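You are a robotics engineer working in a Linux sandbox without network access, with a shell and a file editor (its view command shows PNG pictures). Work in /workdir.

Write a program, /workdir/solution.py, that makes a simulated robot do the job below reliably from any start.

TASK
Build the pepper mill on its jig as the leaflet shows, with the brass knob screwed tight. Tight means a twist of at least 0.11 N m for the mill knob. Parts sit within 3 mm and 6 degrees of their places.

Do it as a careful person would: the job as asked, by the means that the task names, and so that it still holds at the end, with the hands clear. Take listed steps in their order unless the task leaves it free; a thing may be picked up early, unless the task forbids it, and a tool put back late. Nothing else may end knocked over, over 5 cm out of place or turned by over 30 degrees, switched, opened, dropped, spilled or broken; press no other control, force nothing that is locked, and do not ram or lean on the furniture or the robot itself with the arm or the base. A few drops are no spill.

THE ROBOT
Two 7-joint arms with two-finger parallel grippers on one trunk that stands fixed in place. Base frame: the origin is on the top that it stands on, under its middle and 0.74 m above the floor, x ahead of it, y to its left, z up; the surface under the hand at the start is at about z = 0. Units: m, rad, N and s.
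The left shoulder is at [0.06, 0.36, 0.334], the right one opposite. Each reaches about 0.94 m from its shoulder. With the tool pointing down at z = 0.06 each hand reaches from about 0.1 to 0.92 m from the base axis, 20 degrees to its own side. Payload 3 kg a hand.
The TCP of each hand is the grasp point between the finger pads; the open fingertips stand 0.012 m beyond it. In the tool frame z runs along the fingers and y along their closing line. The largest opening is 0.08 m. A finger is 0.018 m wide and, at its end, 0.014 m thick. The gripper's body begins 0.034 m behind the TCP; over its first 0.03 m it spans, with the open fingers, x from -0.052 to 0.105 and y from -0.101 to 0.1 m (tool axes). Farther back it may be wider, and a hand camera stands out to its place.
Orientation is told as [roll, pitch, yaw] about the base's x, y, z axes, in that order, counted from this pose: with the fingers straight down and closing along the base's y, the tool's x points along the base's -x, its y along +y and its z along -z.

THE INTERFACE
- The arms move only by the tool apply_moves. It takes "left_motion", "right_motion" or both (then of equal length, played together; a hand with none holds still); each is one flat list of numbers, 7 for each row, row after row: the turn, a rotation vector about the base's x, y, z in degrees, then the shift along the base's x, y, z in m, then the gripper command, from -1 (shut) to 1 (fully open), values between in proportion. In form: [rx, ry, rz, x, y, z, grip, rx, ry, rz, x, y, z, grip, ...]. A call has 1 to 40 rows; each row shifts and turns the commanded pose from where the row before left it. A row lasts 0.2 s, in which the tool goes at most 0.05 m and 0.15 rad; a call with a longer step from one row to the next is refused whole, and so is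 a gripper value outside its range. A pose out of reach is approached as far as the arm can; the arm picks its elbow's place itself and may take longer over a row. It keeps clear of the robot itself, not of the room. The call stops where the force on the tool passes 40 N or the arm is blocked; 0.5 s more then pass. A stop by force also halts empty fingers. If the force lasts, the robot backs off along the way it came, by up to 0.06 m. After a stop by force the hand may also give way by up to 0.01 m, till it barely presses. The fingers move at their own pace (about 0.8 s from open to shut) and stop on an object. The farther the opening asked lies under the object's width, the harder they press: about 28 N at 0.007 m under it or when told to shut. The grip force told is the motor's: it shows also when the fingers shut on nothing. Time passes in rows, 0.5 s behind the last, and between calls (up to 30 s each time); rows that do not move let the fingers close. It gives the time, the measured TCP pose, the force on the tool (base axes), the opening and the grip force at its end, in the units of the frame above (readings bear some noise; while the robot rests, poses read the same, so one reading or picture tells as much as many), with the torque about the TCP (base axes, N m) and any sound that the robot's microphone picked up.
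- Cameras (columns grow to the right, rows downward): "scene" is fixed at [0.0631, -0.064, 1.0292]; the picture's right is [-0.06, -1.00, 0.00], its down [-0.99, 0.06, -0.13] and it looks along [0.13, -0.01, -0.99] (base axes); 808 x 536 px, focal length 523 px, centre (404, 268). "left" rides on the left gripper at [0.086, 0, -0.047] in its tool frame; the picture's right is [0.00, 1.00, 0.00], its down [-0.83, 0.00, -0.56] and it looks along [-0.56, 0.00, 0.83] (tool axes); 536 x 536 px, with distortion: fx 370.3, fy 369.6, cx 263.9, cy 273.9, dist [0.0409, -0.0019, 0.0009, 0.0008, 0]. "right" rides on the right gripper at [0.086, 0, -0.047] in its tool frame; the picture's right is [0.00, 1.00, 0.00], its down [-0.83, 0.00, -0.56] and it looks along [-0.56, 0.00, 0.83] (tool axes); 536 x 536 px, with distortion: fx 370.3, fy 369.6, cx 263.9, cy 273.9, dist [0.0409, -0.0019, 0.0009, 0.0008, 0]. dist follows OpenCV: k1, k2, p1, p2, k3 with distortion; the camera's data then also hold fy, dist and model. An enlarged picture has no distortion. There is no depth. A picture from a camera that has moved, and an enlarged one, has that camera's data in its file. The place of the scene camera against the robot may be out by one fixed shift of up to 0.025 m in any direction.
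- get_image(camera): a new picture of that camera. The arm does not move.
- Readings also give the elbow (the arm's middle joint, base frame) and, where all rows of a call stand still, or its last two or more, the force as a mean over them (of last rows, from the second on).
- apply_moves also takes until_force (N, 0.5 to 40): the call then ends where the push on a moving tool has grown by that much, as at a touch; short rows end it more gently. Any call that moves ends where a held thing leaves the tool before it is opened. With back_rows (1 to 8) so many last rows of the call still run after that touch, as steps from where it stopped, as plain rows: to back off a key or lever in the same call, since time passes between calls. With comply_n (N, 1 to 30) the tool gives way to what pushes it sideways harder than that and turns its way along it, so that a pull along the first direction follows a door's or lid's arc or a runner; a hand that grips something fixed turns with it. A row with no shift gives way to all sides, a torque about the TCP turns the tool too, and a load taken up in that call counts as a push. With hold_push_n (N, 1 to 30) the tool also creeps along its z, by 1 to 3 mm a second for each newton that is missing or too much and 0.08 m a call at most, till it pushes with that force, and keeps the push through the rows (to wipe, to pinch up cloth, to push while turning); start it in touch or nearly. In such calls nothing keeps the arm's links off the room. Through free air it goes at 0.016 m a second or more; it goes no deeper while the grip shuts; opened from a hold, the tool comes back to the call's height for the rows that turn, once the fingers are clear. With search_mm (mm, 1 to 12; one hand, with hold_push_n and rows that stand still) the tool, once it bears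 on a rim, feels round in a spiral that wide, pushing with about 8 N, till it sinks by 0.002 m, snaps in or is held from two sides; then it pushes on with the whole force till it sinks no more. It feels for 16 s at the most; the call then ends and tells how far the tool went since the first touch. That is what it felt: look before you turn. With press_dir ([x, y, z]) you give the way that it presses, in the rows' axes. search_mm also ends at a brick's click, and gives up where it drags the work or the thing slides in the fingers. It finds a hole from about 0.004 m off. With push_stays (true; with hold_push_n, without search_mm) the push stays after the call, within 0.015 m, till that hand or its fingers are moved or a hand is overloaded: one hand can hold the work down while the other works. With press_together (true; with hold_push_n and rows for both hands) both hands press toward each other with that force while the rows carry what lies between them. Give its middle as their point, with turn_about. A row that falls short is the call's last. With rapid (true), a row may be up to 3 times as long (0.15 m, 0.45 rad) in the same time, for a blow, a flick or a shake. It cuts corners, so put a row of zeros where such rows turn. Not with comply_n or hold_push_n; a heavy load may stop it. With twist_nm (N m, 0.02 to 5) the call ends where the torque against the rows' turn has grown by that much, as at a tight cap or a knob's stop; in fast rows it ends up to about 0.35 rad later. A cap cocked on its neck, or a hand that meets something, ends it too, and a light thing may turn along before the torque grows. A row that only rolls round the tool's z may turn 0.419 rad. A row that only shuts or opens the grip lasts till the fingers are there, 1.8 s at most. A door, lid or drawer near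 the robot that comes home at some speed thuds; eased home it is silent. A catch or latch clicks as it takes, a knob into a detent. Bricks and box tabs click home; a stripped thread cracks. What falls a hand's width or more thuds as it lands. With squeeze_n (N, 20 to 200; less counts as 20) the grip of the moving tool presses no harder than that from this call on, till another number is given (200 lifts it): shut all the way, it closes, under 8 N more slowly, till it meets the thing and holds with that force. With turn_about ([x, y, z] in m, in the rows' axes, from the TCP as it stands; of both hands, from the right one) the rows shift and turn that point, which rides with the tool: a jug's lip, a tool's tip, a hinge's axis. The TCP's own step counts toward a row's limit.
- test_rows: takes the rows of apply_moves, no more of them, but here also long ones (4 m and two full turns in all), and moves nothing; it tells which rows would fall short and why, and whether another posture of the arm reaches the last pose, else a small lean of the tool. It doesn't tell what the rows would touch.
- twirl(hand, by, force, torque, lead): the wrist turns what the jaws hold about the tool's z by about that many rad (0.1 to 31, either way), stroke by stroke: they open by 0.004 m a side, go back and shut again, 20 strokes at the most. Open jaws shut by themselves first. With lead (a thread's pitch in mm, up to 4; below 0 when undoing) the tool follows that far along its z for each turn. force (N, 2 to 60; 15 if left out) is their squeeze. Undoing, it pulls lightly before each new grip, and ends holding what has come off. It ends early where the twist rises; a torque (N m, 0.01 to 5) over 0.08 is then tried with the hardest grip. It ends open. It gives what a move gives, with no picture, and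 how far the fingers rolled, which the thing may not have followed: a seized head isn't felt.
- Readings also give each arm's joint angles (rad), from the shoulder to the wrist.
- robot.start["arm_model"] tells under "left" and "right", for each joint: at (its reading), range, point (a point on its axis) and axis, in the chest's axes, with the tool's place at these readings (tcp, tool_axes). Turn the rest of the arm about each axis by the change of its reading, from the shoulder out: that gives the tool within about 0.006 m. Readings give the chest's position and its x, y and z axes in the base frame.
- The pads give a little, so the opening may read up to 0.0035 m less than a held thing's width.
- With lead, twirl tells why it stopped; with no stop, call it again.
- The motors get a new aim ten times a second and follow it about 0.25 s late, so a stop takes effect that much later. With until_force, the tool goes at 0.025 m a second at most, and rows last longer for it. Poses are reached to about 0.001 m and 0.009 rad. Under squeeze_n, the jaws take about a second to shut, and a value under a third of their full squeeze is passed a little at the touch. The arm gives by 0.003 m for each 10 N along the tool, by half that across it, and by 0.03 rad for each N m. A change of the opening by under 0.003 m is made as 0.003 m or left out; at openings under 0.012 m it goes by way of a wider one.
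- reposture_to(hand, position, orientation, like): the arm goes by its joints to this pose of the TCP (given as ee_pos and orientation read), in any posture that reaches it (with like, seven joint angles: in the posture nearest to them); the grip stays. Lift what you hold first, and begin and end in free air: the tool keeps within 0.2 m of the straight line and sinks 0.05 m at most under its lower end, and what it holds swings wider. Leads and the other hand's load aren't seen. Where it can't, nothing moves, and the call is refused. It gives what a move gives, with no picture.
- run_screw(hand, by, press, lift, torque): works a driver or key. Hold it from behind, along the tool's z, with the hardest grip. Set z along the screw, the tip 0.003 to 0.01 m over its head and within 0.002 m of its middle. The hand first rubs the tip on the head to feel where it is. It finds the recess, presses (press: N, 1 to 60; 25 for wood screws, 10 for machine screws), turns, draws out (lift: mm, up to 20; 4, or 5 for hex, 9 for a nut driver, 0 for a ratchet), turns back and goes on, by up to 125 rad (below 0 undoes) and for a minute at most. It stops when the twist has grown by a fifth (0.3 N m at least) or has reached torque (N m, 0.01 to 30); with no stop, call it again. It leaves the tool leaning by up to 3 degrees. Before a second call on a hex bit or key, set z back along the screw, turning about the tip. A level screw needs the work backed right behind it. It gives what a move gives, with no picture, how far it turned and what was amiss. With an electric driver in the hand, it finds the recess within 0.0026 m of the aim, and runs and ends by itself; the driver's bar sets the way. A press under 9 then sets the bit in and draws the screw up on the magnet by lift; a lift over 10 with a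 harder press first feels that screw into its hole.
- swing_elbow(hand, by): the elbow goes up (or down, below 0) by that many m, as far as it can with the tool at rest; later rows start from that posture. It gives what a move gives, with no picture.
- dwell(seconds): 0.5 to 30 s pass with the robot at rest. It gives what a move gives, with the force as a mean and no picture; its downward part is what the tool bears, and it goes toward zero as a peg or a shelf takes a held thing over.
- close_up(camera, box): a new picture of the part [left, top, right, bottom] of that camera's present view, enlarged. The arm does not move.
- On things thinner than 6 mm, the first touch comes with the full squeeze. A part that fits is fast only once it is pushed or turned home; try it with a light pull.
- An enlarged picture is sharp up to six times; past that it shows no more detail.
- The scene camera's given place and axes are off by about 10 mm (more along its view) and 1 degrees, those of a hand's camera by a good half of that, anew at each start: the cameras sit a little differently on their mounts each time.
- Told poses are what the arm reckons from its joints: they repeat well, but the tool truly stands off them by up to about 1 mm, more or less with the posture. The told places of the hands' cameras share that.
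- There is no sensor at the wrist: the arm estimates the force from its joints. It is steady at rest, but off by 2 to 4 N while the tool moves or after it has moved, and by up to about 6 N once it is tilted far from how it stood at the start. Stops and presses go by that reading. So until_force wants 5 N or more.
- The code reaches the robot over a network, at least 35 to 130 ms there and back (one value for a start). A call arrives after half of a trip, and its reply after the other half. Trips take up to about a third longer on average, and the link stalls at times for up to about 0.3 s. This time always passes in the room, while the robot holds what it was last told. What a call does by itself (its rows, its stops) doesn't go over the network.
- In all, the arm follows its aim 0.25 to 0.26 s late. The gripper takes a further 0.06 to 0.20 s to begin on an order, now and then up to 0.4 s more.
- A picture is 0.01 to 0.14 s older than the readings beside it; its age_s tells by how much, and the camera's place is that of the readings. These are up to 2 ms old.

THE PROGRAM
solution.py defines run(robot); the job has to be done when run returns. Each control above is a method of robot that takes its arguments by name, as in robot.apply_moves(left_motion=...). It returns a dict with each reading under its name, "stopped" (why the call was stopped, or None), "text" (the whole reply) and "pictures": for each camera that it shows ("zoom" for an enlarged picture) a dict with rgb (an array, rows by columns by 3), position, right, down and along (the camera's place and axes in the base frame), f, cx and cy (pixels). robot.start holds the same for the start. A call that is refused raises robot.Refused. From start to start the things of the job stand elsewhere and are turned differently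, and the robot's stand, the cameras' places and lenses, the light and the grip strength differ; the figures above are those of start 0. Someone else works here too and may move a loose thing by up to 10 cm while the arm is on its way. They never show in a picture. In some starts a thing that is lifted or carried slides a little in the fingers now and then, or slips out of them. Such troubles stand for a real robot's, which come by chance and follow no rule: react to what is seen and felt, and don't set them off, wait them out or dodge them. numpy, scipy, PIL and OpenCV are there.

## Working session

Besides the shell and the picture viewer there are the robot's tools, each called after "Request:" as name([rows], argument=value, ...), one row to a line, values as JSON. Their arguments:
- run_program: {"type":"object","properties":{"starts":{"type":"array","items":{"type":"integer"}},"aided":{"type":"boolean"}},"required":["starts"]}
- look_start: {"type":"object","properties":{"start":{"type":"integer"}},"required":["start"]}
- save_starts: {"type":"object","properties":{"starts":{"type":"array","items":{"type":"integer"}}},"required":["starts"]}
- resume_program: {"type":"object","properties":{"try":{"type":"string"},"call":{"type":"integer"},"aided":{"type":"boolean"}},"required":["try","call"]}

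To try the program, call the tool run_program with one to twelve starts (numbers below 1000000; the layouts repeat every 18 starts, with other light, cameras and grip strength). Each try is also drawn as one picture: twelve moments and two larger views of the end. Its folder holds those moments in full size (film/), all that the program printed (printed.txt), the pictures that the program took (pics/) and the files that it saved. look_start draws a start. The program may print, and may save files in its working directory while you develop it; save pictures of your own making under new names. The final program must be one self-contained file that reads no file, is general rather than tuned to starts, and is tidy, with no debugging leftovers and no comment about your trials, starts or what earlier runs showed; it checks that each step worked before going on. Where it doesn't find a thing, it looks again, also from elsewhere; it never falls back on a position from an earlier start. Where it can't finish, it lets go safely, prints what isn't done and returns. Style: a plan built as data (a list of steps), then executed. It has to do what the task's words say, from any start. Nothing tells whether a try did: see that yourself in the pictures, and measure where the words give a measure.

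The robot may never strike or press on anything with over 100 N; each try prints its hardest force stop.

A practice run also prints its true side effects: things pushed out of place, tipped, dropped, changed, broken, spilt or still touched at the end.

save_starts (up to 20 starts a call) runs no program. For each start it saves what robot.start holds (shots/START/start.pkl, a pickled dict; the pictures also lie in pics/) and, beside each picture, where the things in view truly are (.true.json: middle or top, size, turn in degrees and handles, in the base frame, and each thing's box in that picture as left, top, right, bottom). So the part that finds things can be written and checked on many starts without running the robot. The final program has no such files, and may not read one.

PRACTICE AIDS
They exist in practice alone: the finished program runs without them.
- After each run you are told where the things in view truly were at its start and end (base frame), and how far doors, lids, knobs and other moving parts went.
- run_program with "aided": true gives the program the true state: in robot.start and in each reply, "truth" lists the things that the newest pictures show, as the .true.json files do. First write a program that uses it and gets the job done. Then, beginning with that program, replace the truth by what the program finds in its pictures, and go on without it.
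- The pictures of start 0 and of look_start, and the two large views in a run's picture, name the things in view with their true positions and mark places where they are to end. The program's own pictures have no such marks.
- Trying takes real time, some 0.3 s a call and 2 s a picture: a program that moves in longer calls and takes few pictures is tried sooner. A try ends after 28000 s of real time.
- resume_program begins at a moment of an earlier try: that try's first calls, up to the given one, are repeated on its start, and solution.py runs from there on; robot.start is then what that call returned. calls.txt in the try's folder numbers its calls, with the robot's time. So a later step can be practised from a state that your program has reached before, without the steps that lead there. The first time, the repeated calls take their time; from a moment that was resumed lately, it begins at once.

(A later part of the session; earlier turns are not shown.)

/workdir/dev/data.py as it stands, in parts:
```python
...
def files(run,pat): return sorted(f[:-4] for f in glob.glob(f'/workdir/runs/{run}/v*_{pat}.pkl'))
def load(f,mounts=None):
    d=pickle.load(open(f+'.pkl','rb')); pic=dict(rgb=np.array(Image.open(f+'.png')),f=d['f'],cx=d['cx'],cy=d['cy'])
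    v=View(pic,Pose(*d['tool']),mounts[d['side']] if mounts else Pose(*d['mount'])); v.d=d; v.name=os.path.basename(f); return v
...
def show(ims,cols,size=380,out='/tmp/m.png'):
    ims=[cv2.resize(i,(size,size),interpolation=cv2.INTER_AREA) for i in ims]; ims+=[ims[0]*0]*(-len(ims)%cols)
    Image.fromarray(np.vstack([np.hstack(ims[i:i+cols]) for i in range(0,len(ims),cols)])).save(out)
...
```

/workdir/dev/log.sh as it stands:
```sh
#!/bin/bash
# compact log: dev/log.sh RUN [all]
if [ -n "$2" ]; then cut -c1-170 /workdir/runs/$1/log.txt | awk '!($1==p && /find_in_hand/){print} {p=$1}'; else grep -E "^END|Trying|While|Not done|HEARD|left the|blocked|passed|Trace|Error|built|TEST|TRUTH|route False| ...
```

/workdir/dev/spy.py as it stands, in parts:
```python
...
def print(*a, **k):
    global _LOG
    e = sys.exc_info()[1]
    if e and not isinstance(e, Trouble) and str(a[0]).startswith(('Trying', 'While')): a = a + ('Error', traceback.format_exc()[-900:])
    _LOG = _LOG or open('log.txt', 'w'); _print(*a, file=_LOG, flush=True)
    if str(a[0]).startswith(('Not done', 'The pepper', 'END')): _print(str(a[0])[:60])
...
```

```bash
cd /workdir; for s in 112 113 114 115 116 117 118 119 120 121 122 123; do echo "--- $s"; dev/log.sh 023_start$s | cut -c1-140 | uniq -c | sed 's/^ *1 //' ; done | grep -v "^The pepper" | head -230
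```

```text
--- 112
   INJECT mill shaft [ 0.338 -0.03   0.217] thread
Trying to fit the mill shaft: injected.
   [99] TRUTH mill shaft [0.34, -0.03, 0.096] tilt 0 yaw -90.0
Trying to fit the mill shaft: neither hand can get at the mill shaft.
   INJECT mill foot [ 0.18  -0.007  0.166] take
   [334] HEARD thud
Trying to fit the mill foot: injected.
   INJECT mill head [ 0.501 -0.313  0.086] take
Trying to fit the mill head: injected.
   INJECT drive plate [0.483 0.289 0.207] take
   [481] HEARD thud
Trying to fit the drive plate: injected.
  route False right cost 0.90 at [ 0.287 -0.377  0.016] lean 45->45 yaw -30->-30 end [ 0.42  -0.329  0.016]
   [546] TRUTH mill knob [0.421, -0.33, 0.01] tilt 0 yaw 67.0
END t=1147 calls 604
--- 113
   INJECT grinding cone [ 0.346 -0.031  0.206] thread
   [114] HEARD thud
Trying to fit the grinding cone: injected.
   [121] TRUTH grinding cone [0.346, -0.032, 0.021] tilt 0 yaw -87.0
  route False left cost 1.04 at [ 0.345 -0.033  0.028] lean 10->10 yaw -60->-60 end [0.52  0.44  0.016]
   [190] TRUTH grinding cone [0.519, 0.441, 0.009] tilt 0 yaw -87.0
   INJECT mill head [0.342 0.018 0.212] thread
Trying to fit the mill head: injected.
   [420] TRUTH mill head [0.339, 0.021, 0.136] tilt 0 yaw 180.0
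END t=1133 calls 539
--- 114
   INJECT mill shaft [ 0.291 -0.03   0.216] thread
Trying to fit the mill shaft: injected.
   [97] TRUTH mill shaft [0.323, -0.065, 0.016] tilt 92 yaw 82.0
      5 Trying to fit the mill shaft: neither hand can get at the mill shaft.
  route False right cost 10.81 at [ 0.308 -0.052  0.036] lean 45->45 yaw 142->83 end [ 0.42  -0.451  0.036]
Trying to fit the mill shaft: the fingers missed the mill shaft.
  route False left cost 12.15 at [ 0.303 -0.051  0.036] lean 45->45 yaw 142->-153 end [0.52  0.329 0.036]
Trying to fit the mill shaft: the fingers missed the mill shaft.
Not done: fit the mill shaft; fit the grinding cone; fit the grinding ring; fit the spring; fit the guide bush; fit the mill foot; fit the m
END t=457 calls 242
--- 115
   INJECT spring [0.24  0.154 0.117] take
   [174] HEARD thud
Trying to fit the spring: injected.
   [182] TRUTH spring [0.271, 0.154, 0.007] tilt 180 yaw -13.0
   INJECT guide bush [ 0.202 -0.073  0.206] thread
   [239] HEARD thud
Trying to fit the guide bush: injected.
   [246] TRUTH guide bush [0.2, -0.078, 0.005] tilt 0 yaw -102.0
   INJECT mill head [ 0.314 -0.119  0.212] thread
   [359] HEARD thud
Trying to fit the mill head: injected.
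   [360] HEARD thud, thud
   [367] TRUTH mill head [-0.18, -0.434, -0.713] tilt 92 yaw 105.0
      7 Trying to fit the mill head: the mill head is neither in its seat nor on the table.
Not done: fit the mill head; fit the drive plate; fit the mill knob; screw the knob tight; take the hands clear.
END t=1432 calls 821
--- 116
   INJECT grinding cone [0.346 0.061 0.207] thread
   [110] HEARD thud
Trying to fit the grinding cone: injected.
   [117] TRUTH grinding cone [0.345, 0.061, 0.021] tilt 0 yaw 89.0
  route False right cost 1.31 at [0.343 0.062 0.028] lean 20->20 yaw 120->60 end [ 0.52  -0.42   0.016]
   [163] TRUTH grinding cone [0.521, -0.42, 0.009] tilt 0 yaw 30.0
   INJECT mill head [0.341 0.02  0.211] thread
Trying to fit the mill head: injected.
   [376] TRUTH mill head [0.339, 0.02, 0.136] tilt 0 yaw -78.0
   [461] STOP stopped in row 4 (left hand): the held thing left the tool [-0.3, 0.4, -1.5] [0.3501, -0.1189, 0.1696]
   [461] HEARD thud
Trying to fit the mill knob: the mill knob slipped out of the fingers.
END t=1131 calls 527
--- 117
   [83] STOP stopped in row 4 (right hand): the held thing left the tool [-1.1, -0.1, -1.7] [0.4198, 0.2091, 0.2072]
Trying to fit the mill shaft: the mill shaft slipped out of the fingers.
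   [93] TRUTH mill shaft [0.44, 0.286, 0.005] tilt 92 yaw -81.0
  route False left cost 0.68 at [0.434 0.324 0.016] lean -20->70 yaw -81->-81 end [0.28 0.2  0.12]
   INJECT mill shaft [0.434 0.327 0.105] take
Trying to fit the mill shaft: injected.
   [139] TRUTH mill shaft [0.461, 0.292, 0.005] tilt 92 yaw 109.0
  route False left cost 1.44 at [0.449 0.328 0.016] lean -20->70 yaw -71->-101 end [0.28 0.2  0.12]
   [180] TRUTH mill shaft [0.282, 0.207, 0.08] tilt 0 yaw -102.0
   INJECT mill foot [ 0.381 -0.318  0.116] take
Trying to fit the mill foot: injected.
   INJECT mill head [ 0.352 -0.48   0.065] take
Trying to fit the mill head: injected.
END t=1172 calls 582
--- 118
   [136] STOP stopped in row 4 (right hand): the held thing left the tool [1.8, 0.5, -2.5] [0.3565, -0.3402, 0.081]
Trying to fit the grinding ring: the grinding ring slipped out of the fingers.
   INJECT spring [ 0.206 -0.193  0.038] take
Trying to fit the spring: injected.
   [232] STOP stopped in row 1 (right hand): the held thing left the tool [0.7, 0.4, -0.4] [0.2057, -0.1934, 0.0871]
Trying to fit the spring: the spring slipped out of the fingers.
   [239] TRUTH spring [0.195, -0.288, 0.007] tilt 180 yaw -29.0
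   INJECT guide bush [ 0.265 -0.144  0.206] thread
   [307] HEARD thud
Trying to fit the guide bush: injected.
   [314] TRUTH guide bush [0.266, -0.141, 0.005] tilt 0 yaw 68.0
  route False left cost 1.09 at [ 0.266 -0.14   0.016] lean 0->0 yaw 180->180 end [0.44  0.279 0.016]
   [351] TRUTH guide bush [0.44, 0.279, 0.005] tilt 0 yaw 69.0
Trying to fit the mill body: the mill body doesn't go on.
   [492] TRUTH mill body [0.469, -0.26, 0.03] tilt 0 yaw 134.0
   INJECT mill body [ 0.457 -0.254  0.23 ] thread
   [513] HEARD thud
Trying to fit the mill body: injected.
   [521] TRUTH mill body [0.462, -0.055, 0.026] tilt 90 yaw 179.0
  route False right cost 8.38 at [ 0.462 -0.054  0.026] lean 10->10 yaw -1->94 end [ 0.26  -0.001  0.026]
   [553] TRUTH mill body [0.237, -0.014, 0.026] tilt 90 yaw -83.0
  route False left cost 0.26 at [ 0.245 -0.013  0.028] lean -27->63 yaw -173->-113 end [0.44  0.279 0.037]
   [588] TRUTH mill body [0.441, 0.28, 0.03] tilt 0 yaw -54.0
   [669] STOP stopped in row 4 (left hand): the held thing left the tool [-2.4, 2.3, 2.5] [0.3529, 0.1814, 0.0814]
Trying to fit the drive plate: the drive plate slipped out of the fingers.
   INJECT drive plate [0.353 0.182 0.038] take
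Trying to fit the drive plate: injected.
  route False right cost 2.38 at [ 0.16  -0.468  0.016] lean 54->54 yaw -45->-45 end [ 0.42  -0.461  0.016]
   INJECT mill knob [ 0.158 -0.468  0.081] take
Trying to fit the mill knob: injected.
  route False right cost 2.49 at [ 0.156 -0.465  0.016] lean 45->45 yaw -75->-75 end [ 0.42  -0.461  0.016]
   [790] TRUTH mill knob [0.42, -0.459, 0.01] tilt 0 yaw 119.0
END t=1640 calls 841
--- 119
   INJECT grinding cone [0.374 0.063 0.207] thread
   [111] HEARD thud
Trying to fit the grinding cone: injected.
   [118] TRUTH grinding cone [0.374, 0.076, 0.021] tilt 0 yaw 178.0
      7 Trying to fit the grinding cone: neither hand can get at the grinding cone.
Not done: fit the grinding cone; fit the grinding ring; fit the spring; fit the guide bush; fit the mill foot; fit the mill body; fit the mi
END t=790 calls 233
--- 120
   INJECT mill shaft [0.315 0.235 0.216] thread
Trying to fit the mill shaft: injected.
   [93] TRUTH mill shaft [0.315, 0.236, 0.08] tilt 0 yaw -90.0
  route False left cost 1.17 at [0.558 0.33  0.016] lean -20->-20 yaw -90->-90 end [0.38  0.53  0.016]
   [236] TRUTH spring [0.381, 0.528, 0.007] tilt 0 yaw -93.0
   INJECT spring [0.291 0.071 0.207] thread
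   [265] HEARD thud
Trying to fit the spring: injected.
   [274] TRUTH spring [0.29, 0.07, 0.055] tilt 0 yaw -44.0
   INJECT mill foot [ 0.246 -0.256  0.095] take
Trying to fit the mill foot: injected.
   [450] STOP stopped in row 4 (left hand): the held thing left the tool [-0.3, -0.1, -0.1] [0.2635, 0.206, 0.1053]
Trying to fit the mill body: the mill body slipped out of the fingers.
   [458] TRUTH mill body [0.31, 0.217, 0.026] tilt 90 yaw -70.0
  route False left cost 0.48 at [0.318 0.22  0.028] lean -27->63 yaw -160->-100 end [0.48  0.49  0.037]
   [496] TRUTH mill body [0.48, 0.492, 0.03] tilt 0 yaw 7.0
  route False left cost 1.99 at [ 0.07  -0.145  0.016] lean 45->45 yaw 0->0 end [0.38  0.53  0.016]
   [623] TRUTH mill knob [0.38, 0.53, 0.01] tilt 0 yaw 44.0
   INJECT mill knob [0.29  0.071 0.205] thread
Trying to fit the mill knob: injected.
   [650] TRUTH mill knob [0.29, 0.07, 0.179] tilt 0 yaw 73.0
END t=1394 calls 716
--- 121
  route False right cost 0.46 at [0.444 0.065 0.016] lean 0->0 yaw 15->135 end [ 0.36  -0.141  0.016]
   [123] TRUTH grinding cone [0.36, -0.141, 0.009] tilt 0 yaw -53.0
   INJECT grinding cone [ 0.36  -0.142  0.156] take
   [147] HEARD thud
Trying to fit the grinding cone: injected.
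Trying to fit the grinding ring: the grinding ring is no longer where it was.
   [211] TRUTH grinding ring [0.438, -0.065, 0.009] tilt 0 yaw 176.0
   INJECT spring [0.267 0.244 0.106] take
   [265] HEARD thud
Trying to fit the spring: injected.
   INJECT guide bush [ 0.131 -0.213  0.081] take
Trying to fit the guide bush: injected.
   INJECT mill body [0.383 0.192 0.231] thread
   [415] HEARD thud
Trying to fit the mill body: injected.
   [422] TRUTH mill body [0.38, 0.364, 0.025] tilt 90 yaw 14.0
  route False left cost 8.56 at [0.381 0.364 0.026] lean -27->-27 yaw -166->-121 end [0.46  0.559 0.026]
   [441] STOP stopped in row 2 (left hand): the force on the tool passed its limit at 52 N (the readings are from after the stop) [4.5, -0.8
Trying to fit the mill body: the left arm was stopped on its way.
   [442] STOP stopped in row 2 (left hand): the force on the tool passed its limit at 106 N (the readings are from after the stop) [2.2, -0.
While drawing back: the left arm was stopped on its way.
   [459] TRUTH mill body [0.328, 0.274, 0.508] tilt 70 yaw -44.0
      6 Trying to fit the mill body: the leaflet is not to be seen.
Not done: fit the mill body; fit the mill head; fit the drive plate; fit the mill knob; screw the knob tight; take the hands clear.
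END t=837 calls 474
--- 122
   INJECT grinding ring [ 0.361 -0.065  0.206] take
   [134] HEARD thud
Trying to fit the grinding ring: injected.
   [141] TRUTH grinding ring [0.426, 0.109, 0.009] tilt 0 yaw 15.0
  route False left cost 0.96 at [0.426 0.109 0.016] lean 20->20 yaw 0->0 end [0.42  0.23  0.016]
   [175] TRUTH grinding ring [0.419, 0.231, 0.009] tilt 0 yaw 15.0
   INJECT guide bush [0.34  0.069 0.207] thread
   [261] HEARD thud
Trying to fit the guide bush: injected.
   [269] TRUTH guide bush [0.339, 0.07, 0.067] tilt 0 yaw -3.0
   INJECT mill foot [0.344 0.052 0.241] thread
Trying to fit the mill foot: injected.
   [337] TRUTH mill foot [0.342, 0.055, 0.159] tilt 47 yaw -154.0
      7 Trying to fit the mill foot: the mill foot is neither in its seat nor on the table.
Not done: fit the mill foot; fit the mill body; fit the mill head; fit the drive plate; fit the mill knob; screw the knob tight; take the ha
END t=1580 calls 885
--- 123
   INJECT grinding ring [ 0.438 -0.302  0.207] take
   [140] HEARD thud
Trying to fit the grinding ring: injected.
Trying to fit the mill foot: the mill foot is no longer where it was.
   INJECT mill foot [ 0.421 -0.127  0.116] take
Trying to fit the mill foot: injected.
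   INJECT mill body [0.359 0.02  0.227] thread
Trying to fit the mill body: injected.
   [354] TRUTH mill body [0.34, 0.02, 0.094] tilt 0 yaw 130.0
   INJECT mill head [0.395 0.021 0.211] thread
   [411] HEARD thud
Trying to fit the mill head: injected.
   [418] TRUTH mill head [0.483, 0.052, 0.019] tilt 180 yaw -151.0
Trying to fit the mill head: the mill head doesn't go on.
   [493] TRUTH mill head [0.483, 0.052, 0.019] tilt 180 yaw -151.0
Trying to fit the mill head: the mill head doesn't go on.
   [566] TRUTH mill head [0.483, 0.052, 0.019] tilt 180 yaw -156.0
Trying to fit the mill head: the mill head doesn't go on.
   [641] TRUTH mill head [0.484, 0.052, 0.019] tilt 180 yaw -158.0
Trying to fit the mill head: the mill head doesn't go on.
  route False left cost 0.40 at [0.483 0.049 0.021] lean 10->10 yaw 0->0 end [0.5   0.461 0.021]
   [743] TRUTH mill head [0.5, 0.461, 0.019] tilt 180 yaw -159.0
Trying to fit the mill head: the mill head doesn't go on.
   [803] STOP stopped in row 27 (left hand): the held thing left the tool [-0.2, -0.2, 0.4] [0.4995, 0.4581, 0.2114]
   [803] HEARD thud
While drawing back: the mill head slipped out of the fingers.
   [811] TRUTH mill head [0.538, 0.455, 0.019] tilt 180 yaw 52.0
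Trying to fit the mill head: the mill head doesn't go on.
   [884] TRUTH mill head [0.538, 0.455, 0.019] tilt 180 yaw 52.0
Trying to fit the mill head: the mill head doesn't go on.
Not done: fit the mill head; fit the drive plate; fit the mill knob; screw the knob tight; take the hands clear.
END t=1547 calls 953
```

```bash
cd /workdir; dev/log.sh 023_start121 all | sed -n '/INJECT mill body/,$p' | head -24 | cut -c1-260; grep -A3 -E "\[44[12]\]" runs/023_start121/log.txt | cut -c1-250; sed -n '430,448p' runs/023_start121/calls.txt | cut -c1-330
```

```text
   INJECT mill body [0.383 0.192 0.231] thread
   [415] HEARD thud
Trying to fit the mill body: injected.
  survey t=757
   [422] TRUTH mill body [0.38, 0.364, 0.025] tilt 90 yaw 14.0
  v0424_scan blob [0.301 0.273] 32 -> drive plate 1.46 err [-0.1  0.1  0.3] tilt 0/0 dyaw 2 1s
  v0425_scan blob [0.248 0.045] 32 -> mill knob 1.49 err [ 0.2 -0.4  0.3] tilt 0/0 0s
  v0426_scan blob [0.387 0.371] 80c -> mill body 1.59 err [1.1 0.1 0.5] tilt 90/90 2s
  v0427_scan blob [ 0.518 -0.21 ] 61 -> mill head 1.65 err [ 0.5 -1.5  0.3] tilt 0/0 0s
  route False left cost 8.56 at [0.381 0.364 0.026] lean -27->-27 yaw -166->-121 end [0.46  0.559 0.026]
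  v0437_find_below mill body sup 0.75 d [0.5 0.5 0. ] err [1.5 0.6 0.5] tilt 90/90
  v0437_find_below mill body sup 0.56 d [0.5 0.6 0. ] err [1.5 0.7 0.5] tilt 90/90
   [441] STOP stopped in row 2 (left hand): the force on the tool passed its limit at 52 N (the readings are from after the stop) [4.5, -0.8, 3.5] [0.3816, 0.3649, 0.0276
Trying to fit the mill body: the left arm was stopped on its way.
   [442] STOP stopped in row 2 (left hand): the force on the tool passed its limit at 106 N (the readings are from after the stop) [2.2, -0.7, -1.1] [0.3809, 0.3645, 0.02
While drawing back: the left arm was stopped on its way.
   [447] STOP stopped in row 10 (left hand): touch [1.6, -1.4, 1.3] [0.3819, 0.3652, 0.0278]
  survey t=818
   [459] TRUTH mill body [0.328, 0.274, 0.508] tilt 70 yaw -44.0
Trying to fit the mill body: the leaflet is not to be seen.
  survey t=828
Trying to fit the mill body: the leaflet is not to be seen.
  survey t=828
Trying to fit the mill body: the leaflet is not to be seen.
   [441] STOP stopped in row 2 (left hand): the force on the tool passed its limit at 52 N (the readings are from after the stop) [4.5, -0.8, 3.5] [0.3816, 0.3649, 0.0276]
Trying to fit the mill body: the left arm was stopped on its way.
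   [442] STOP stopped in row 2 (left hand): the force on the tool passed its limit at 106 N (the readings are from after the stop) [2.2, -0.7, -1.1] [0.3809, 0.3645, 0.0281]
While drawing back: the left arm was stopped on its way.
   [447] STOP stopped in row 10 (left hand): touch [1.6, -1.4, 1.3] [0.3819, 0.3652, 0.0278]
  survey t=818
430 781.3 s reposture_to
431 783.2 s reposture_to
432 785.1 s reposture_to
433 787.1 s reposture_to
434 787.2 s test_rows
435 789.2 s apply_moves
436 790.8 s apply_moves
437 790.9 s close_up
438 792.7 s apply_moves
439 796.9 s apply_moves
440 798.3 s apply_moves
441 799.1 s apply_moves
442 799.9 s apply_moves
443 801.5 s apply_moves
444 803.7 s apply_moves
445 805.3 s apply_moves
446 806.5 s apply_moves
447 809.1 s apply_moves
448 810.3 s apply_moves
```

View /workdir/runs/023_start121/film.png

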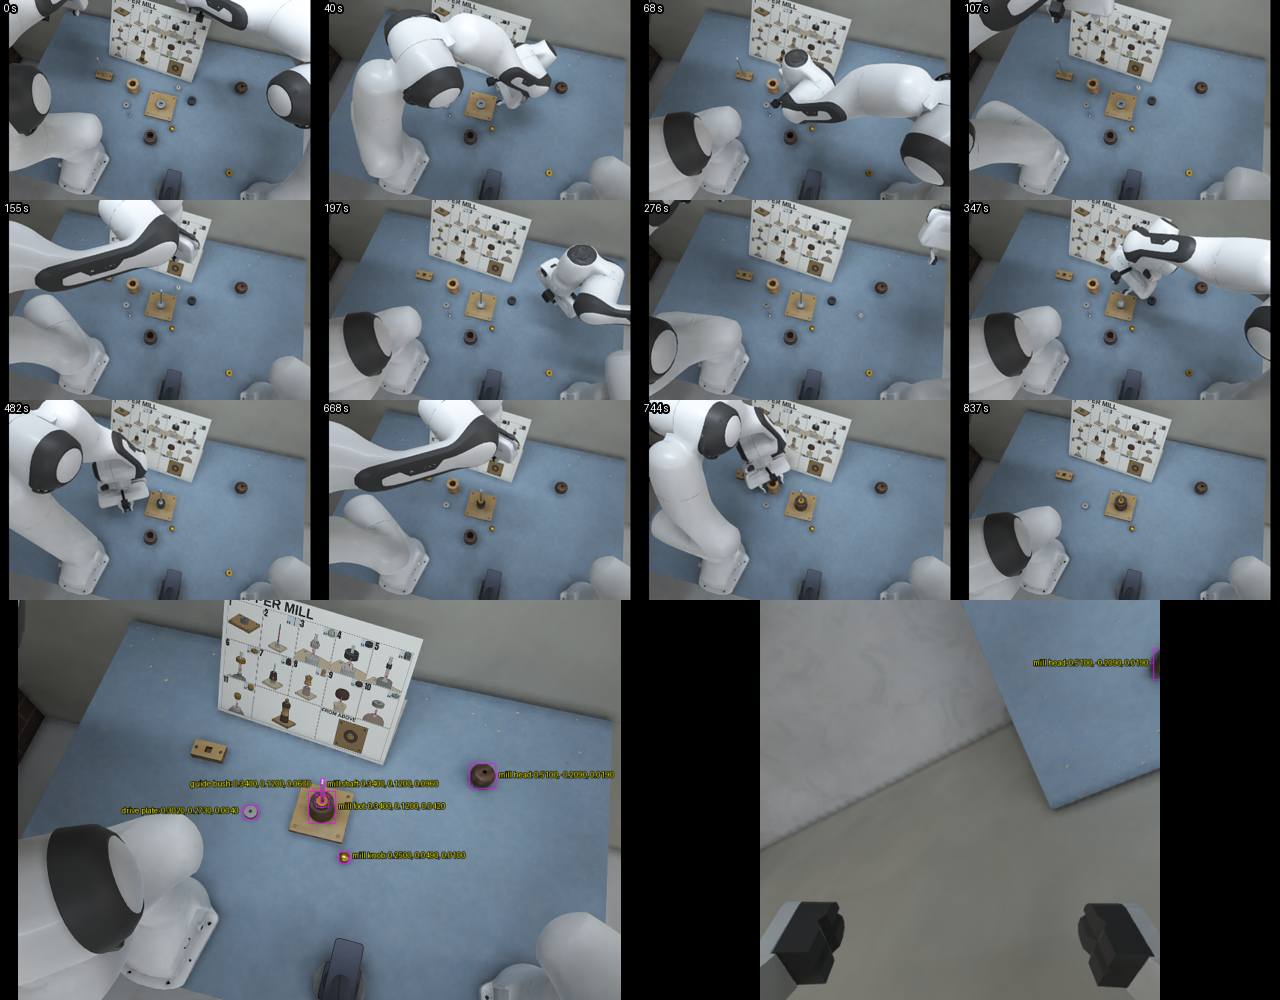

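```bash
cd /workdir; ls runs/023_start121 | grep -E "v04[2-6].*png" | tr '\n' ' '; python3 - <<'EOF'
import sys; sys.path.insert(0,'/workdir/dev')
from t_post import *
fs=[f for f in files('023_start121','*') if int(os.path.basename(f)[1:5]) in (426,437,459,460)]
ims=[]
for f in fs:
    v=load(f); print(v.name,v.d['side'],v.d['gap'],v.tool.p,v.d['truth'].get('mill body')); ims.append(v.rgb)
show(ims,4,420)
d=pickle.load(open(fs[1]+'.pkl','rb')); print(d['places'], d['tool'])
EOF
ls runs/023_start121/film; tail -3 runs/023_start121/calls.txt
```

```text
v0422_look_over_table.png v0423_look_over_table.png v0424_scan.png v0425_scan.png v0426_scan.png v0427_scan.png v0437_find_below.png v0459_look_over_table.png v0460_look_over_table.png v0461_look_over_table.png v0462_look_over_table.png v0463_look_over_table.png v0464_look_over_table.png v0465_look_over_table.png v0466_look_over_table.png v0467_look_over_table.png v0468_look_over_table.png v0469_look_over_table.png v0426_scan left 0.0794 [0.34 0.25 0.52] {'name': 'mill body', 'centre': [0.38, 0.364, 0.025], 'size': [0.051, 0.051, 0.06], 'yaw': 14.0, 'tilt': 90, 'foot_top_z': [-0.003, 0.054]}
v0437_find_below left 0.0794 [0.382 0.365 0.09 ] {'name': 'mill body', 'centre': [0.38, 0.364, 0.025], 'size': [0.051, 0.051, 0.06], 'yaw': 14.0, 'tilt': 90, 'foot_top_z': [-0.003, 0.054]}
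v0459_look_over_table left 0.0801 [0.34 0.25 0.52] {'name': 'mill body', 'centre': [0.328, 0.274, 0.508], 'size': [0.051, 0.051, 0.06], 'yaw': -44.0, 'tilt': 70, 'foot_top_z': [0.464, 0.552]}
v0460_look_over_table right 0.0801 [ 0.34 -0.25  0.52] {'name': 'mill body', 'centre': [0.328, 0.274, 0.508], 'size': [0.051, 0.051, 0.06], 'yaw': -44.0, 'tilt': 70, 'foot_top_z': [0.464, 0.552]}
{'jig': (array([0.34 , 0.119, 0.   ]), array([[ 1.   ,  0.002,  0.   ],
       [-0.002,  1.   ,  0.   ],
       [ 0.   ,  0.   ,  1.   ]])), "shaft's holder": (array([0.42, 0.41, 0.  ]), array([[ 1.   ,  0.005,  0.   ],
       [-0.005,  1.   ,  0.   ],
       [ 0.   ,  0.   ,  1.   ]])), 'drive plate': (array([0.302, 0.273, 0.   ]), array([[ 0.994, -0.108,  0.   ],
       [ 0.108,  0.994,  0.   ],
       [ 0.   ,  0.   ,  1.   ]])), 'mill knob': (array([0.25 , 0.049, 0.   ]), array([[1., 0., 0.],
       [0., 1., 0.],
       [0., 0., 1.]])), 'mill body': (array([0.374, 0.393, 0.025]), array([[ 0.   ,  0.971,  0.241],
       [-0.   ,  0.241, -0.971],
       [-1.   ,  0.   ,  0.   ]])), 'mill head': (array([ 0.511, -0.211,  0.   ]), array([[1., 0., 0.],
       [0., 1., 0.],
       [0., 0., 1.]]))} (array([0.382, 0.365, 0.09 ]), array([[ 0.865,  0.239, -0.442],
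       [ 0.212, -0.971, -0.111],
       [-0.456,  0.003, -0.89 ]]))
00_0s.png
01_40s.png
02_68s.png
03_107s.png
04_155s.png
05_197s.png
06_276s.png
07_347s.png
08_482s.png
09_668s.png
10_744s.png
11_837s.png
472 834.3 s reposture_to
473 835.8 s reposture_to
474 837.4 s reposture_to
```

View /tmp/m.png

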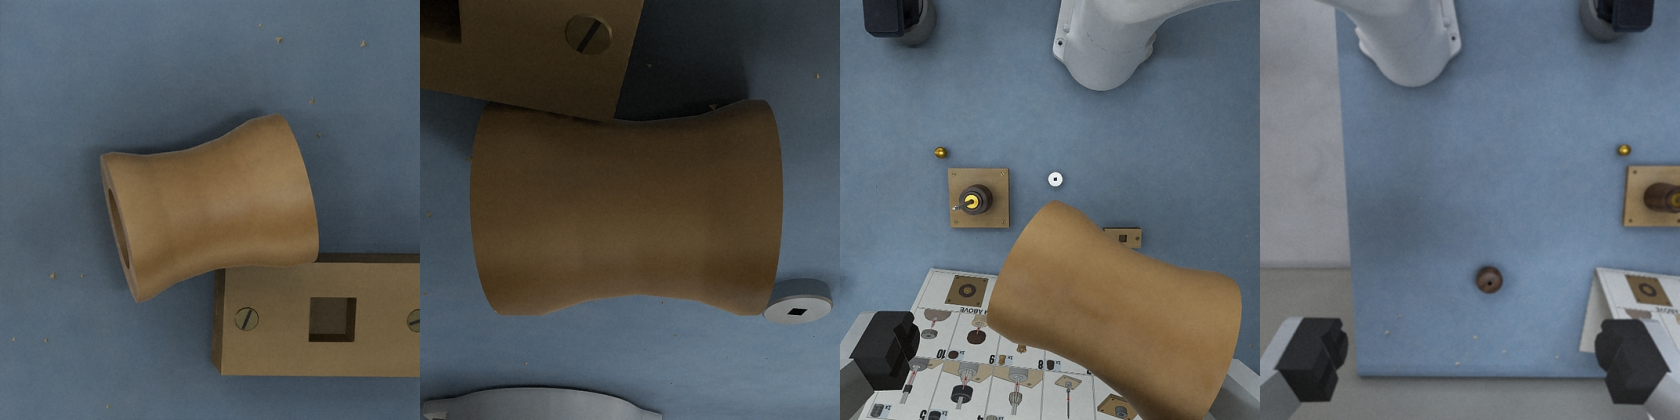

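```bash
cd /workdir; echo 123; dev/log.sh 023_start123 all | sed -n '/INJECT mill head/,$p' | grep -E "head|STOP" | head -24; echo 118; dev/log.sh 023_start118 all | sed -n '/== fit the mill body/,/doesn/p' | head -30; echo 112;  dev/log.sh 023_start112 all | sed -n '/INJECT mill shaft/,/== fit/p' | grep -E "shaft" | head -20; echo 114;  dev/log.sh 023_start114 all | sed -n '/INJECT mill shaft/,/== fit/p' | grep -E "shaft" | head -24
```

```text
123
   INJECT mill head [0.395 0.021 0.211] thread
Trying to fit the mill head: injected.
   [418] TRUTH mill head [0.483, 0.052, 0.019] tilt 180 yaw -151.0
  v0420_scan blob [0.487 0.045] 69 -> mill head 1.64 err [-0.9 -2.7  0.3] tilt 0/180 3s
  v0431_find_below mill head sup 0.47 d [-0.7  3.2  0. ] err [-1.6  0.5  0.3] tilt 0/180
  v0431_find_below mill head sup 0.51 d [0.  2.8 0. ] err [-0.9  0.1  0.3] tilt 180/180
  v0438_find_in_hand mill head sup 0.58 d [ 0.4  0.  -0.7] err [ 0.3  0.9 -0.2] tilt 2/180
   [442] STOP stopped in row 13 (left hand): touch [0.2, -0.4, 1.3] [0.3394, 0.0188, 0.1529]
  v0443_find_in_hand mill head sup 0.58 d [ 0.  -0.4 -0.1] err [ 0.   0.9 -0.3] tilt 2/180
   [446] STOP stopped in row 4 (left hand): touch [-0.1, -0.2, 1.2] [0.3387, 0.0188, 0.1527]
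   [449] STOP stopped in row 4 (left hand): touch [-0.1, -0.2, 0.1] [0.3388, 0.0176, 0.1526]
   [452] STOP stopped in row 4 (left hand): touch [0.1, -0.9, 1.1] [0.3391, 0.0202, 0.1525]
   [455] STOP stopped in row 3 (left hand): touch [-0.1, 0.0, 0.5] [0.3402, 0.019, 0.1524]
   [458] STOP stopped in row 4 (left hand): touch [-0.4, -0.1, 0.2] [0.3379, 0.0193, 0.1523]
   [461] STOP stopped in row 3 (left hand): touch [-0.7, -0.4, 1.9] [0.3384, 0.0175, 0.1524]
   [464] STOP stopped in row 4 (left hand): touch [-0.6, 0.3, 2.2] [0.3393, 0.0211, 0.1525]
   [467] STOP stopped in row 4 (left hand): touch [0.0, 0.0, 1.9] [0.3394, 0.0189, 0.1523]
   [470] STOP stopped in row 3 (left hand): touch [-0.1, 0.2, 1.1] [0.3385, 0.0197, 0.1525]
   [473] STOP stopped in row 4 (left hand): touch [0.0, 1.1, 1.4] [0.339, 0.0162, 0.1522]
   [476] STOP stopped in row 4 (left hand): touch [-0.4, -0.1, 1.0] [0.3399, 0.0219, 0.1524]
Trying to fit the mill head: the mill head doesn't go on.
   [493] TRUTH mill head [0.483, 0.052, 0.019] tilt 180 yaw -151.0
  v0495_scan blob [0.488 0.045] 68 -> mill head 1.64 err [-0.6 -2.6  0.3] tilt 0/180 3s
  v0505_find_below mill head sup 0.37 d [0.2 2.8 0. ] err [-0.4  0.2  0.3] tilt 0/180
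118
== fit the mill body t=762 call 423
  route True right cost 0.32 at [ 0.465 -0.265  0.04 ] lean 42->42 yaw -120->-60 end [ 0.341 -0.181  0.104]
  v0430_find_below mill body sup 0.49 d [-0.5 -1.8  0. ] err [ 0.6 -1.4  0. ] tilt 0/0
  v0438_find_in_hand mill body sup 0.07 d [ 0.3 -0.3  0. ] err [ 1.3 -3.3 -0.8] tilt 0/22
  v0439_find_entry mill shaft sup 0.56 d [ 0.1  0.7 -0. ] err [ 0.7 -0.1  0.3] tilt 0/0 dyaw 2
  v0439_find_entry mill shaft sup 0.56 d [ 0.1  0.7 -0. ] err [ 0.7 -0.1  0.3] tilt 0/0 dyaw 2
   [442] STOP stopped in row 25 (right hand): touch [1.0, 0.7, 0.2] [0.339, -0.1759, 0.1158]
  v0443_find_in_hand mill body sup 0.26 d [-0.8  0.3 -0.1] err [ 1.4 -4.4  7.3] tilt 2/13
   [446] STOP stopped in row 3 (right hand): touch [0.9, -0.8, -0.3] [0.3393, -0.1768, 0.1156]
   [449] STOP stopped in row 4 (right hand): touch [-0.1, -0.3, 0.4] [0.3401, -0.1779, 0.1154]
   [452] STOP stopped in row 3 (right hand): touch [1.3, 0.1, -0.2] [0.3388, -0.1767, 0.1152]
   [455] STOP stopped in row 4 (right hand): touch [1.9, 0.5, 0.7] [0.3403, -0.1766, 0.1152]
   [458] STOP stopped in row 4 (right hand): touch [1.1, 0.3, 1.0] [0.3391, -0.1769, 0.1148]
   [461] STOP stopped in row 3 (right hand): touch [1.5, 1.3, -0.1] [0.3401, -0.1793, 0.1145]
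   [464] STOP stopped in row 3 (right hand): touch [0.4, -0.1, 1.1] [0.3385, -0.1758, 0.1147]
   [467] STOP stopped in row 4 (right hand): touch [0.9, -0.1, -0.1] [0.3391, -0.177, 0.1145]
   [470] STOP stopped in row 3 (right hand): touch [1.0, -0.2, -1.4] [0.3396, -0.1772, 0.1144]
   [473] STOP stopped in row 4 (right hand): touch [1.3, 0.3, -0.2] [0.3406, -0.1792, 0.1137]
   [476] STOP stopped in row 3 (right hand): touch [1.1, -0.1, 2.4] [0.338, -0.1744, 0.1143]
Trying to fit the mill body: the mill body doesn't go on.
112
   INJECT mill shaft [ 0.338 -0.03   0.217] thread
Trying to fit the mill shaft: injected.
   [99] TRUTH mill shaft [0.34, -0.03, 0.096] tilt 0 yaw -90.0
  v0101_find_shaft_in_holder shaft's rod sup 0.10 d [-2.9 -1.9 -0.1] 
  v0110_scan blob [0.723 0.234] 10c -> mill shaft 1.07 err [400.  275.1 -91. ] tilt 92/0 dyaw 1 2s
Trying to fit the mill shaft: neither hand can get at the mill shaft.
  v0117_find_shaft_in_holder shaft's rod sup 0.06 d [-1.3  1.2 -0.1] 
  v0126_scan blob [0.421 0.305] 32c -> mill shaft 0.40 err [123.9 331.7 -78. ] tilt 82/0 dyaw 1 2s
  v0127_scan blob [0.723 0.234] 12c -> mill shaft 0.89 err [394.6 242.1 -78. ] tilt 82/0 dyaw 6 2s
  v0128_find_shaft_in_holder shaft's rod sup 0.00 d [0. 0. 0.] 
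  v0138_find_shaft_in_holder shaft's rod sup 0.08 d [ 2.3  2.6 -0. ] 
  v0142_scan blob [0.458 0.177] 38c -> mill shaft 0.41 err [168.8 190.3 -81.2] tilt 99/0 dyaw -24 2s
  v0143_scan blob [0.665 0.556] 11c -> mill shaft 0.60 err [296.6 614.2 -78. ] tilt 82/0 dyaw -3 2s
  v0144_find_shaft_in_holder shaft's rod sup 0.11 d [-2.   1.1 -0.1] 
  v0148_find_shaft_in_holder shaft's rod sup 0.07 d [ 1.8 -3.8 -0. ] 
  v0149_find_shaft_in_holder shaft's rod sup 0.07 d [-1.2 -4.  -0. ] 
  v0152_find_shaft_in_holder shaft's rod sup 0.07 d [ 1.6 -3.7 -0. ] 
  v0156_scan blob [0.724 0.235] 10c -> mill shaft 0.63 err [404.5 276.1 -91. ] tilt 92/0 dyaw -2 2s
  v0157_find_shaft_in_holder shaft's rod sup 0.06 d [ 3.3 -3.2 -0.1] 
  v0161_find_shaft_in_holder shaft's rod sup 0.11 d [-2.1 -3.9 -0. ] 
114
   INJECT mill shaft [ 0.291 -0.03   0.216] thread
Trying to fit the mill shaft: injected.
   [97] TRUTH mill shaft [0.323, -0.065, 0.016] tilt 92 yaw 82.0
  v0099_find_shaft_in_holder shaft's rod sup 0.10 d [-0.8 -4.8 -0.1] 
  v0104_scan blob [ 0.378 -0.076] 43 -> mill shaft 1.44 err [ 14.3  -7.1 -11. ] tilt 92/92 dyaw 0 3s
Trying to fit the mill shaft: neither hand can get at the mill shaft.
  v0114_find_shaft_in_holder shaft's rod sup 0.12 d [-0.9 -4.5 -0. ] 
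  v0119_scan blob [ 0.378 -0.077] 41 -> mill shaft 1.51 err [  9.5  -6.5 -11. ] tilt 92/92 dyaw 0 3s
Trying to fit the mill shaft: neither hand can get at the mill shaft.
  v0129_find_shaft_in_holder shaft's rod sup 0.12 d [-1.  -4.6 -0. ] 
  v0134_scan blob [ 0.377 -0.078] 41 -> mill shaft 1.50 err [  9.2  -6.5 -11. ] tilt 92/92 dyaw 0 4s
Trying to fit the mill shaft: neither hand can get at the mill shaft.
  v0145_find_shaft_in_holder shaft's rod sup 0.12 d [-0.9 -4.5 -0.1] 
  v0150_scan blob [ 0.376 -0.078] 39 -> mill shaft 1.58 err [  6.7  -6.2 -11. ] tilt 92/92 dyaw 0 3s
Trying to fit the mill shaft: neither hand can get at the mill shaft.
  v0160_find_shaft_in_holder shaft's rod sup 0.12 d [-0.1 -5.  -0.1] 
  v0165_scan blob [ 0.376 -0.078] 39 -> mill shaft 1.53 err [  8.2  -6.4 -11. ] tilt 92/92 dyaw 0 4s
Trying to fit the mill shaft: neither hand can get at the mill shaft.
  v0175_find_shaft_in_holder shaft's rod sup 0.11 d [-0.7 -3.5 -0. ] 
  v0180_scan blob [ 0.377 -0.076] 40 -> mill shaft 1.64 err [ 1.9 -0.4 -1.2] tilt 99/92 dyaw -4 3s
  v0195_find_below mill shaft sup 0.73 d [ 1.3 -0.5  0. ] err [ 3.2 -0.9 -1.2] tilt 99/92 dyaw 0
Trying to fit the mill shaft: the fingers missed the mill shaft.
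  v0210_find_shaft_in_holder shaft's rod sup 0.09 d [-1.1 -5.1 -0.1] 
  v0215_scan blob [ 0.378 -0.078] 44 -> mill shaft 1.56 err [-3.6  0.6 -1.2] tilt 99/92 dyaw -4 4s
```

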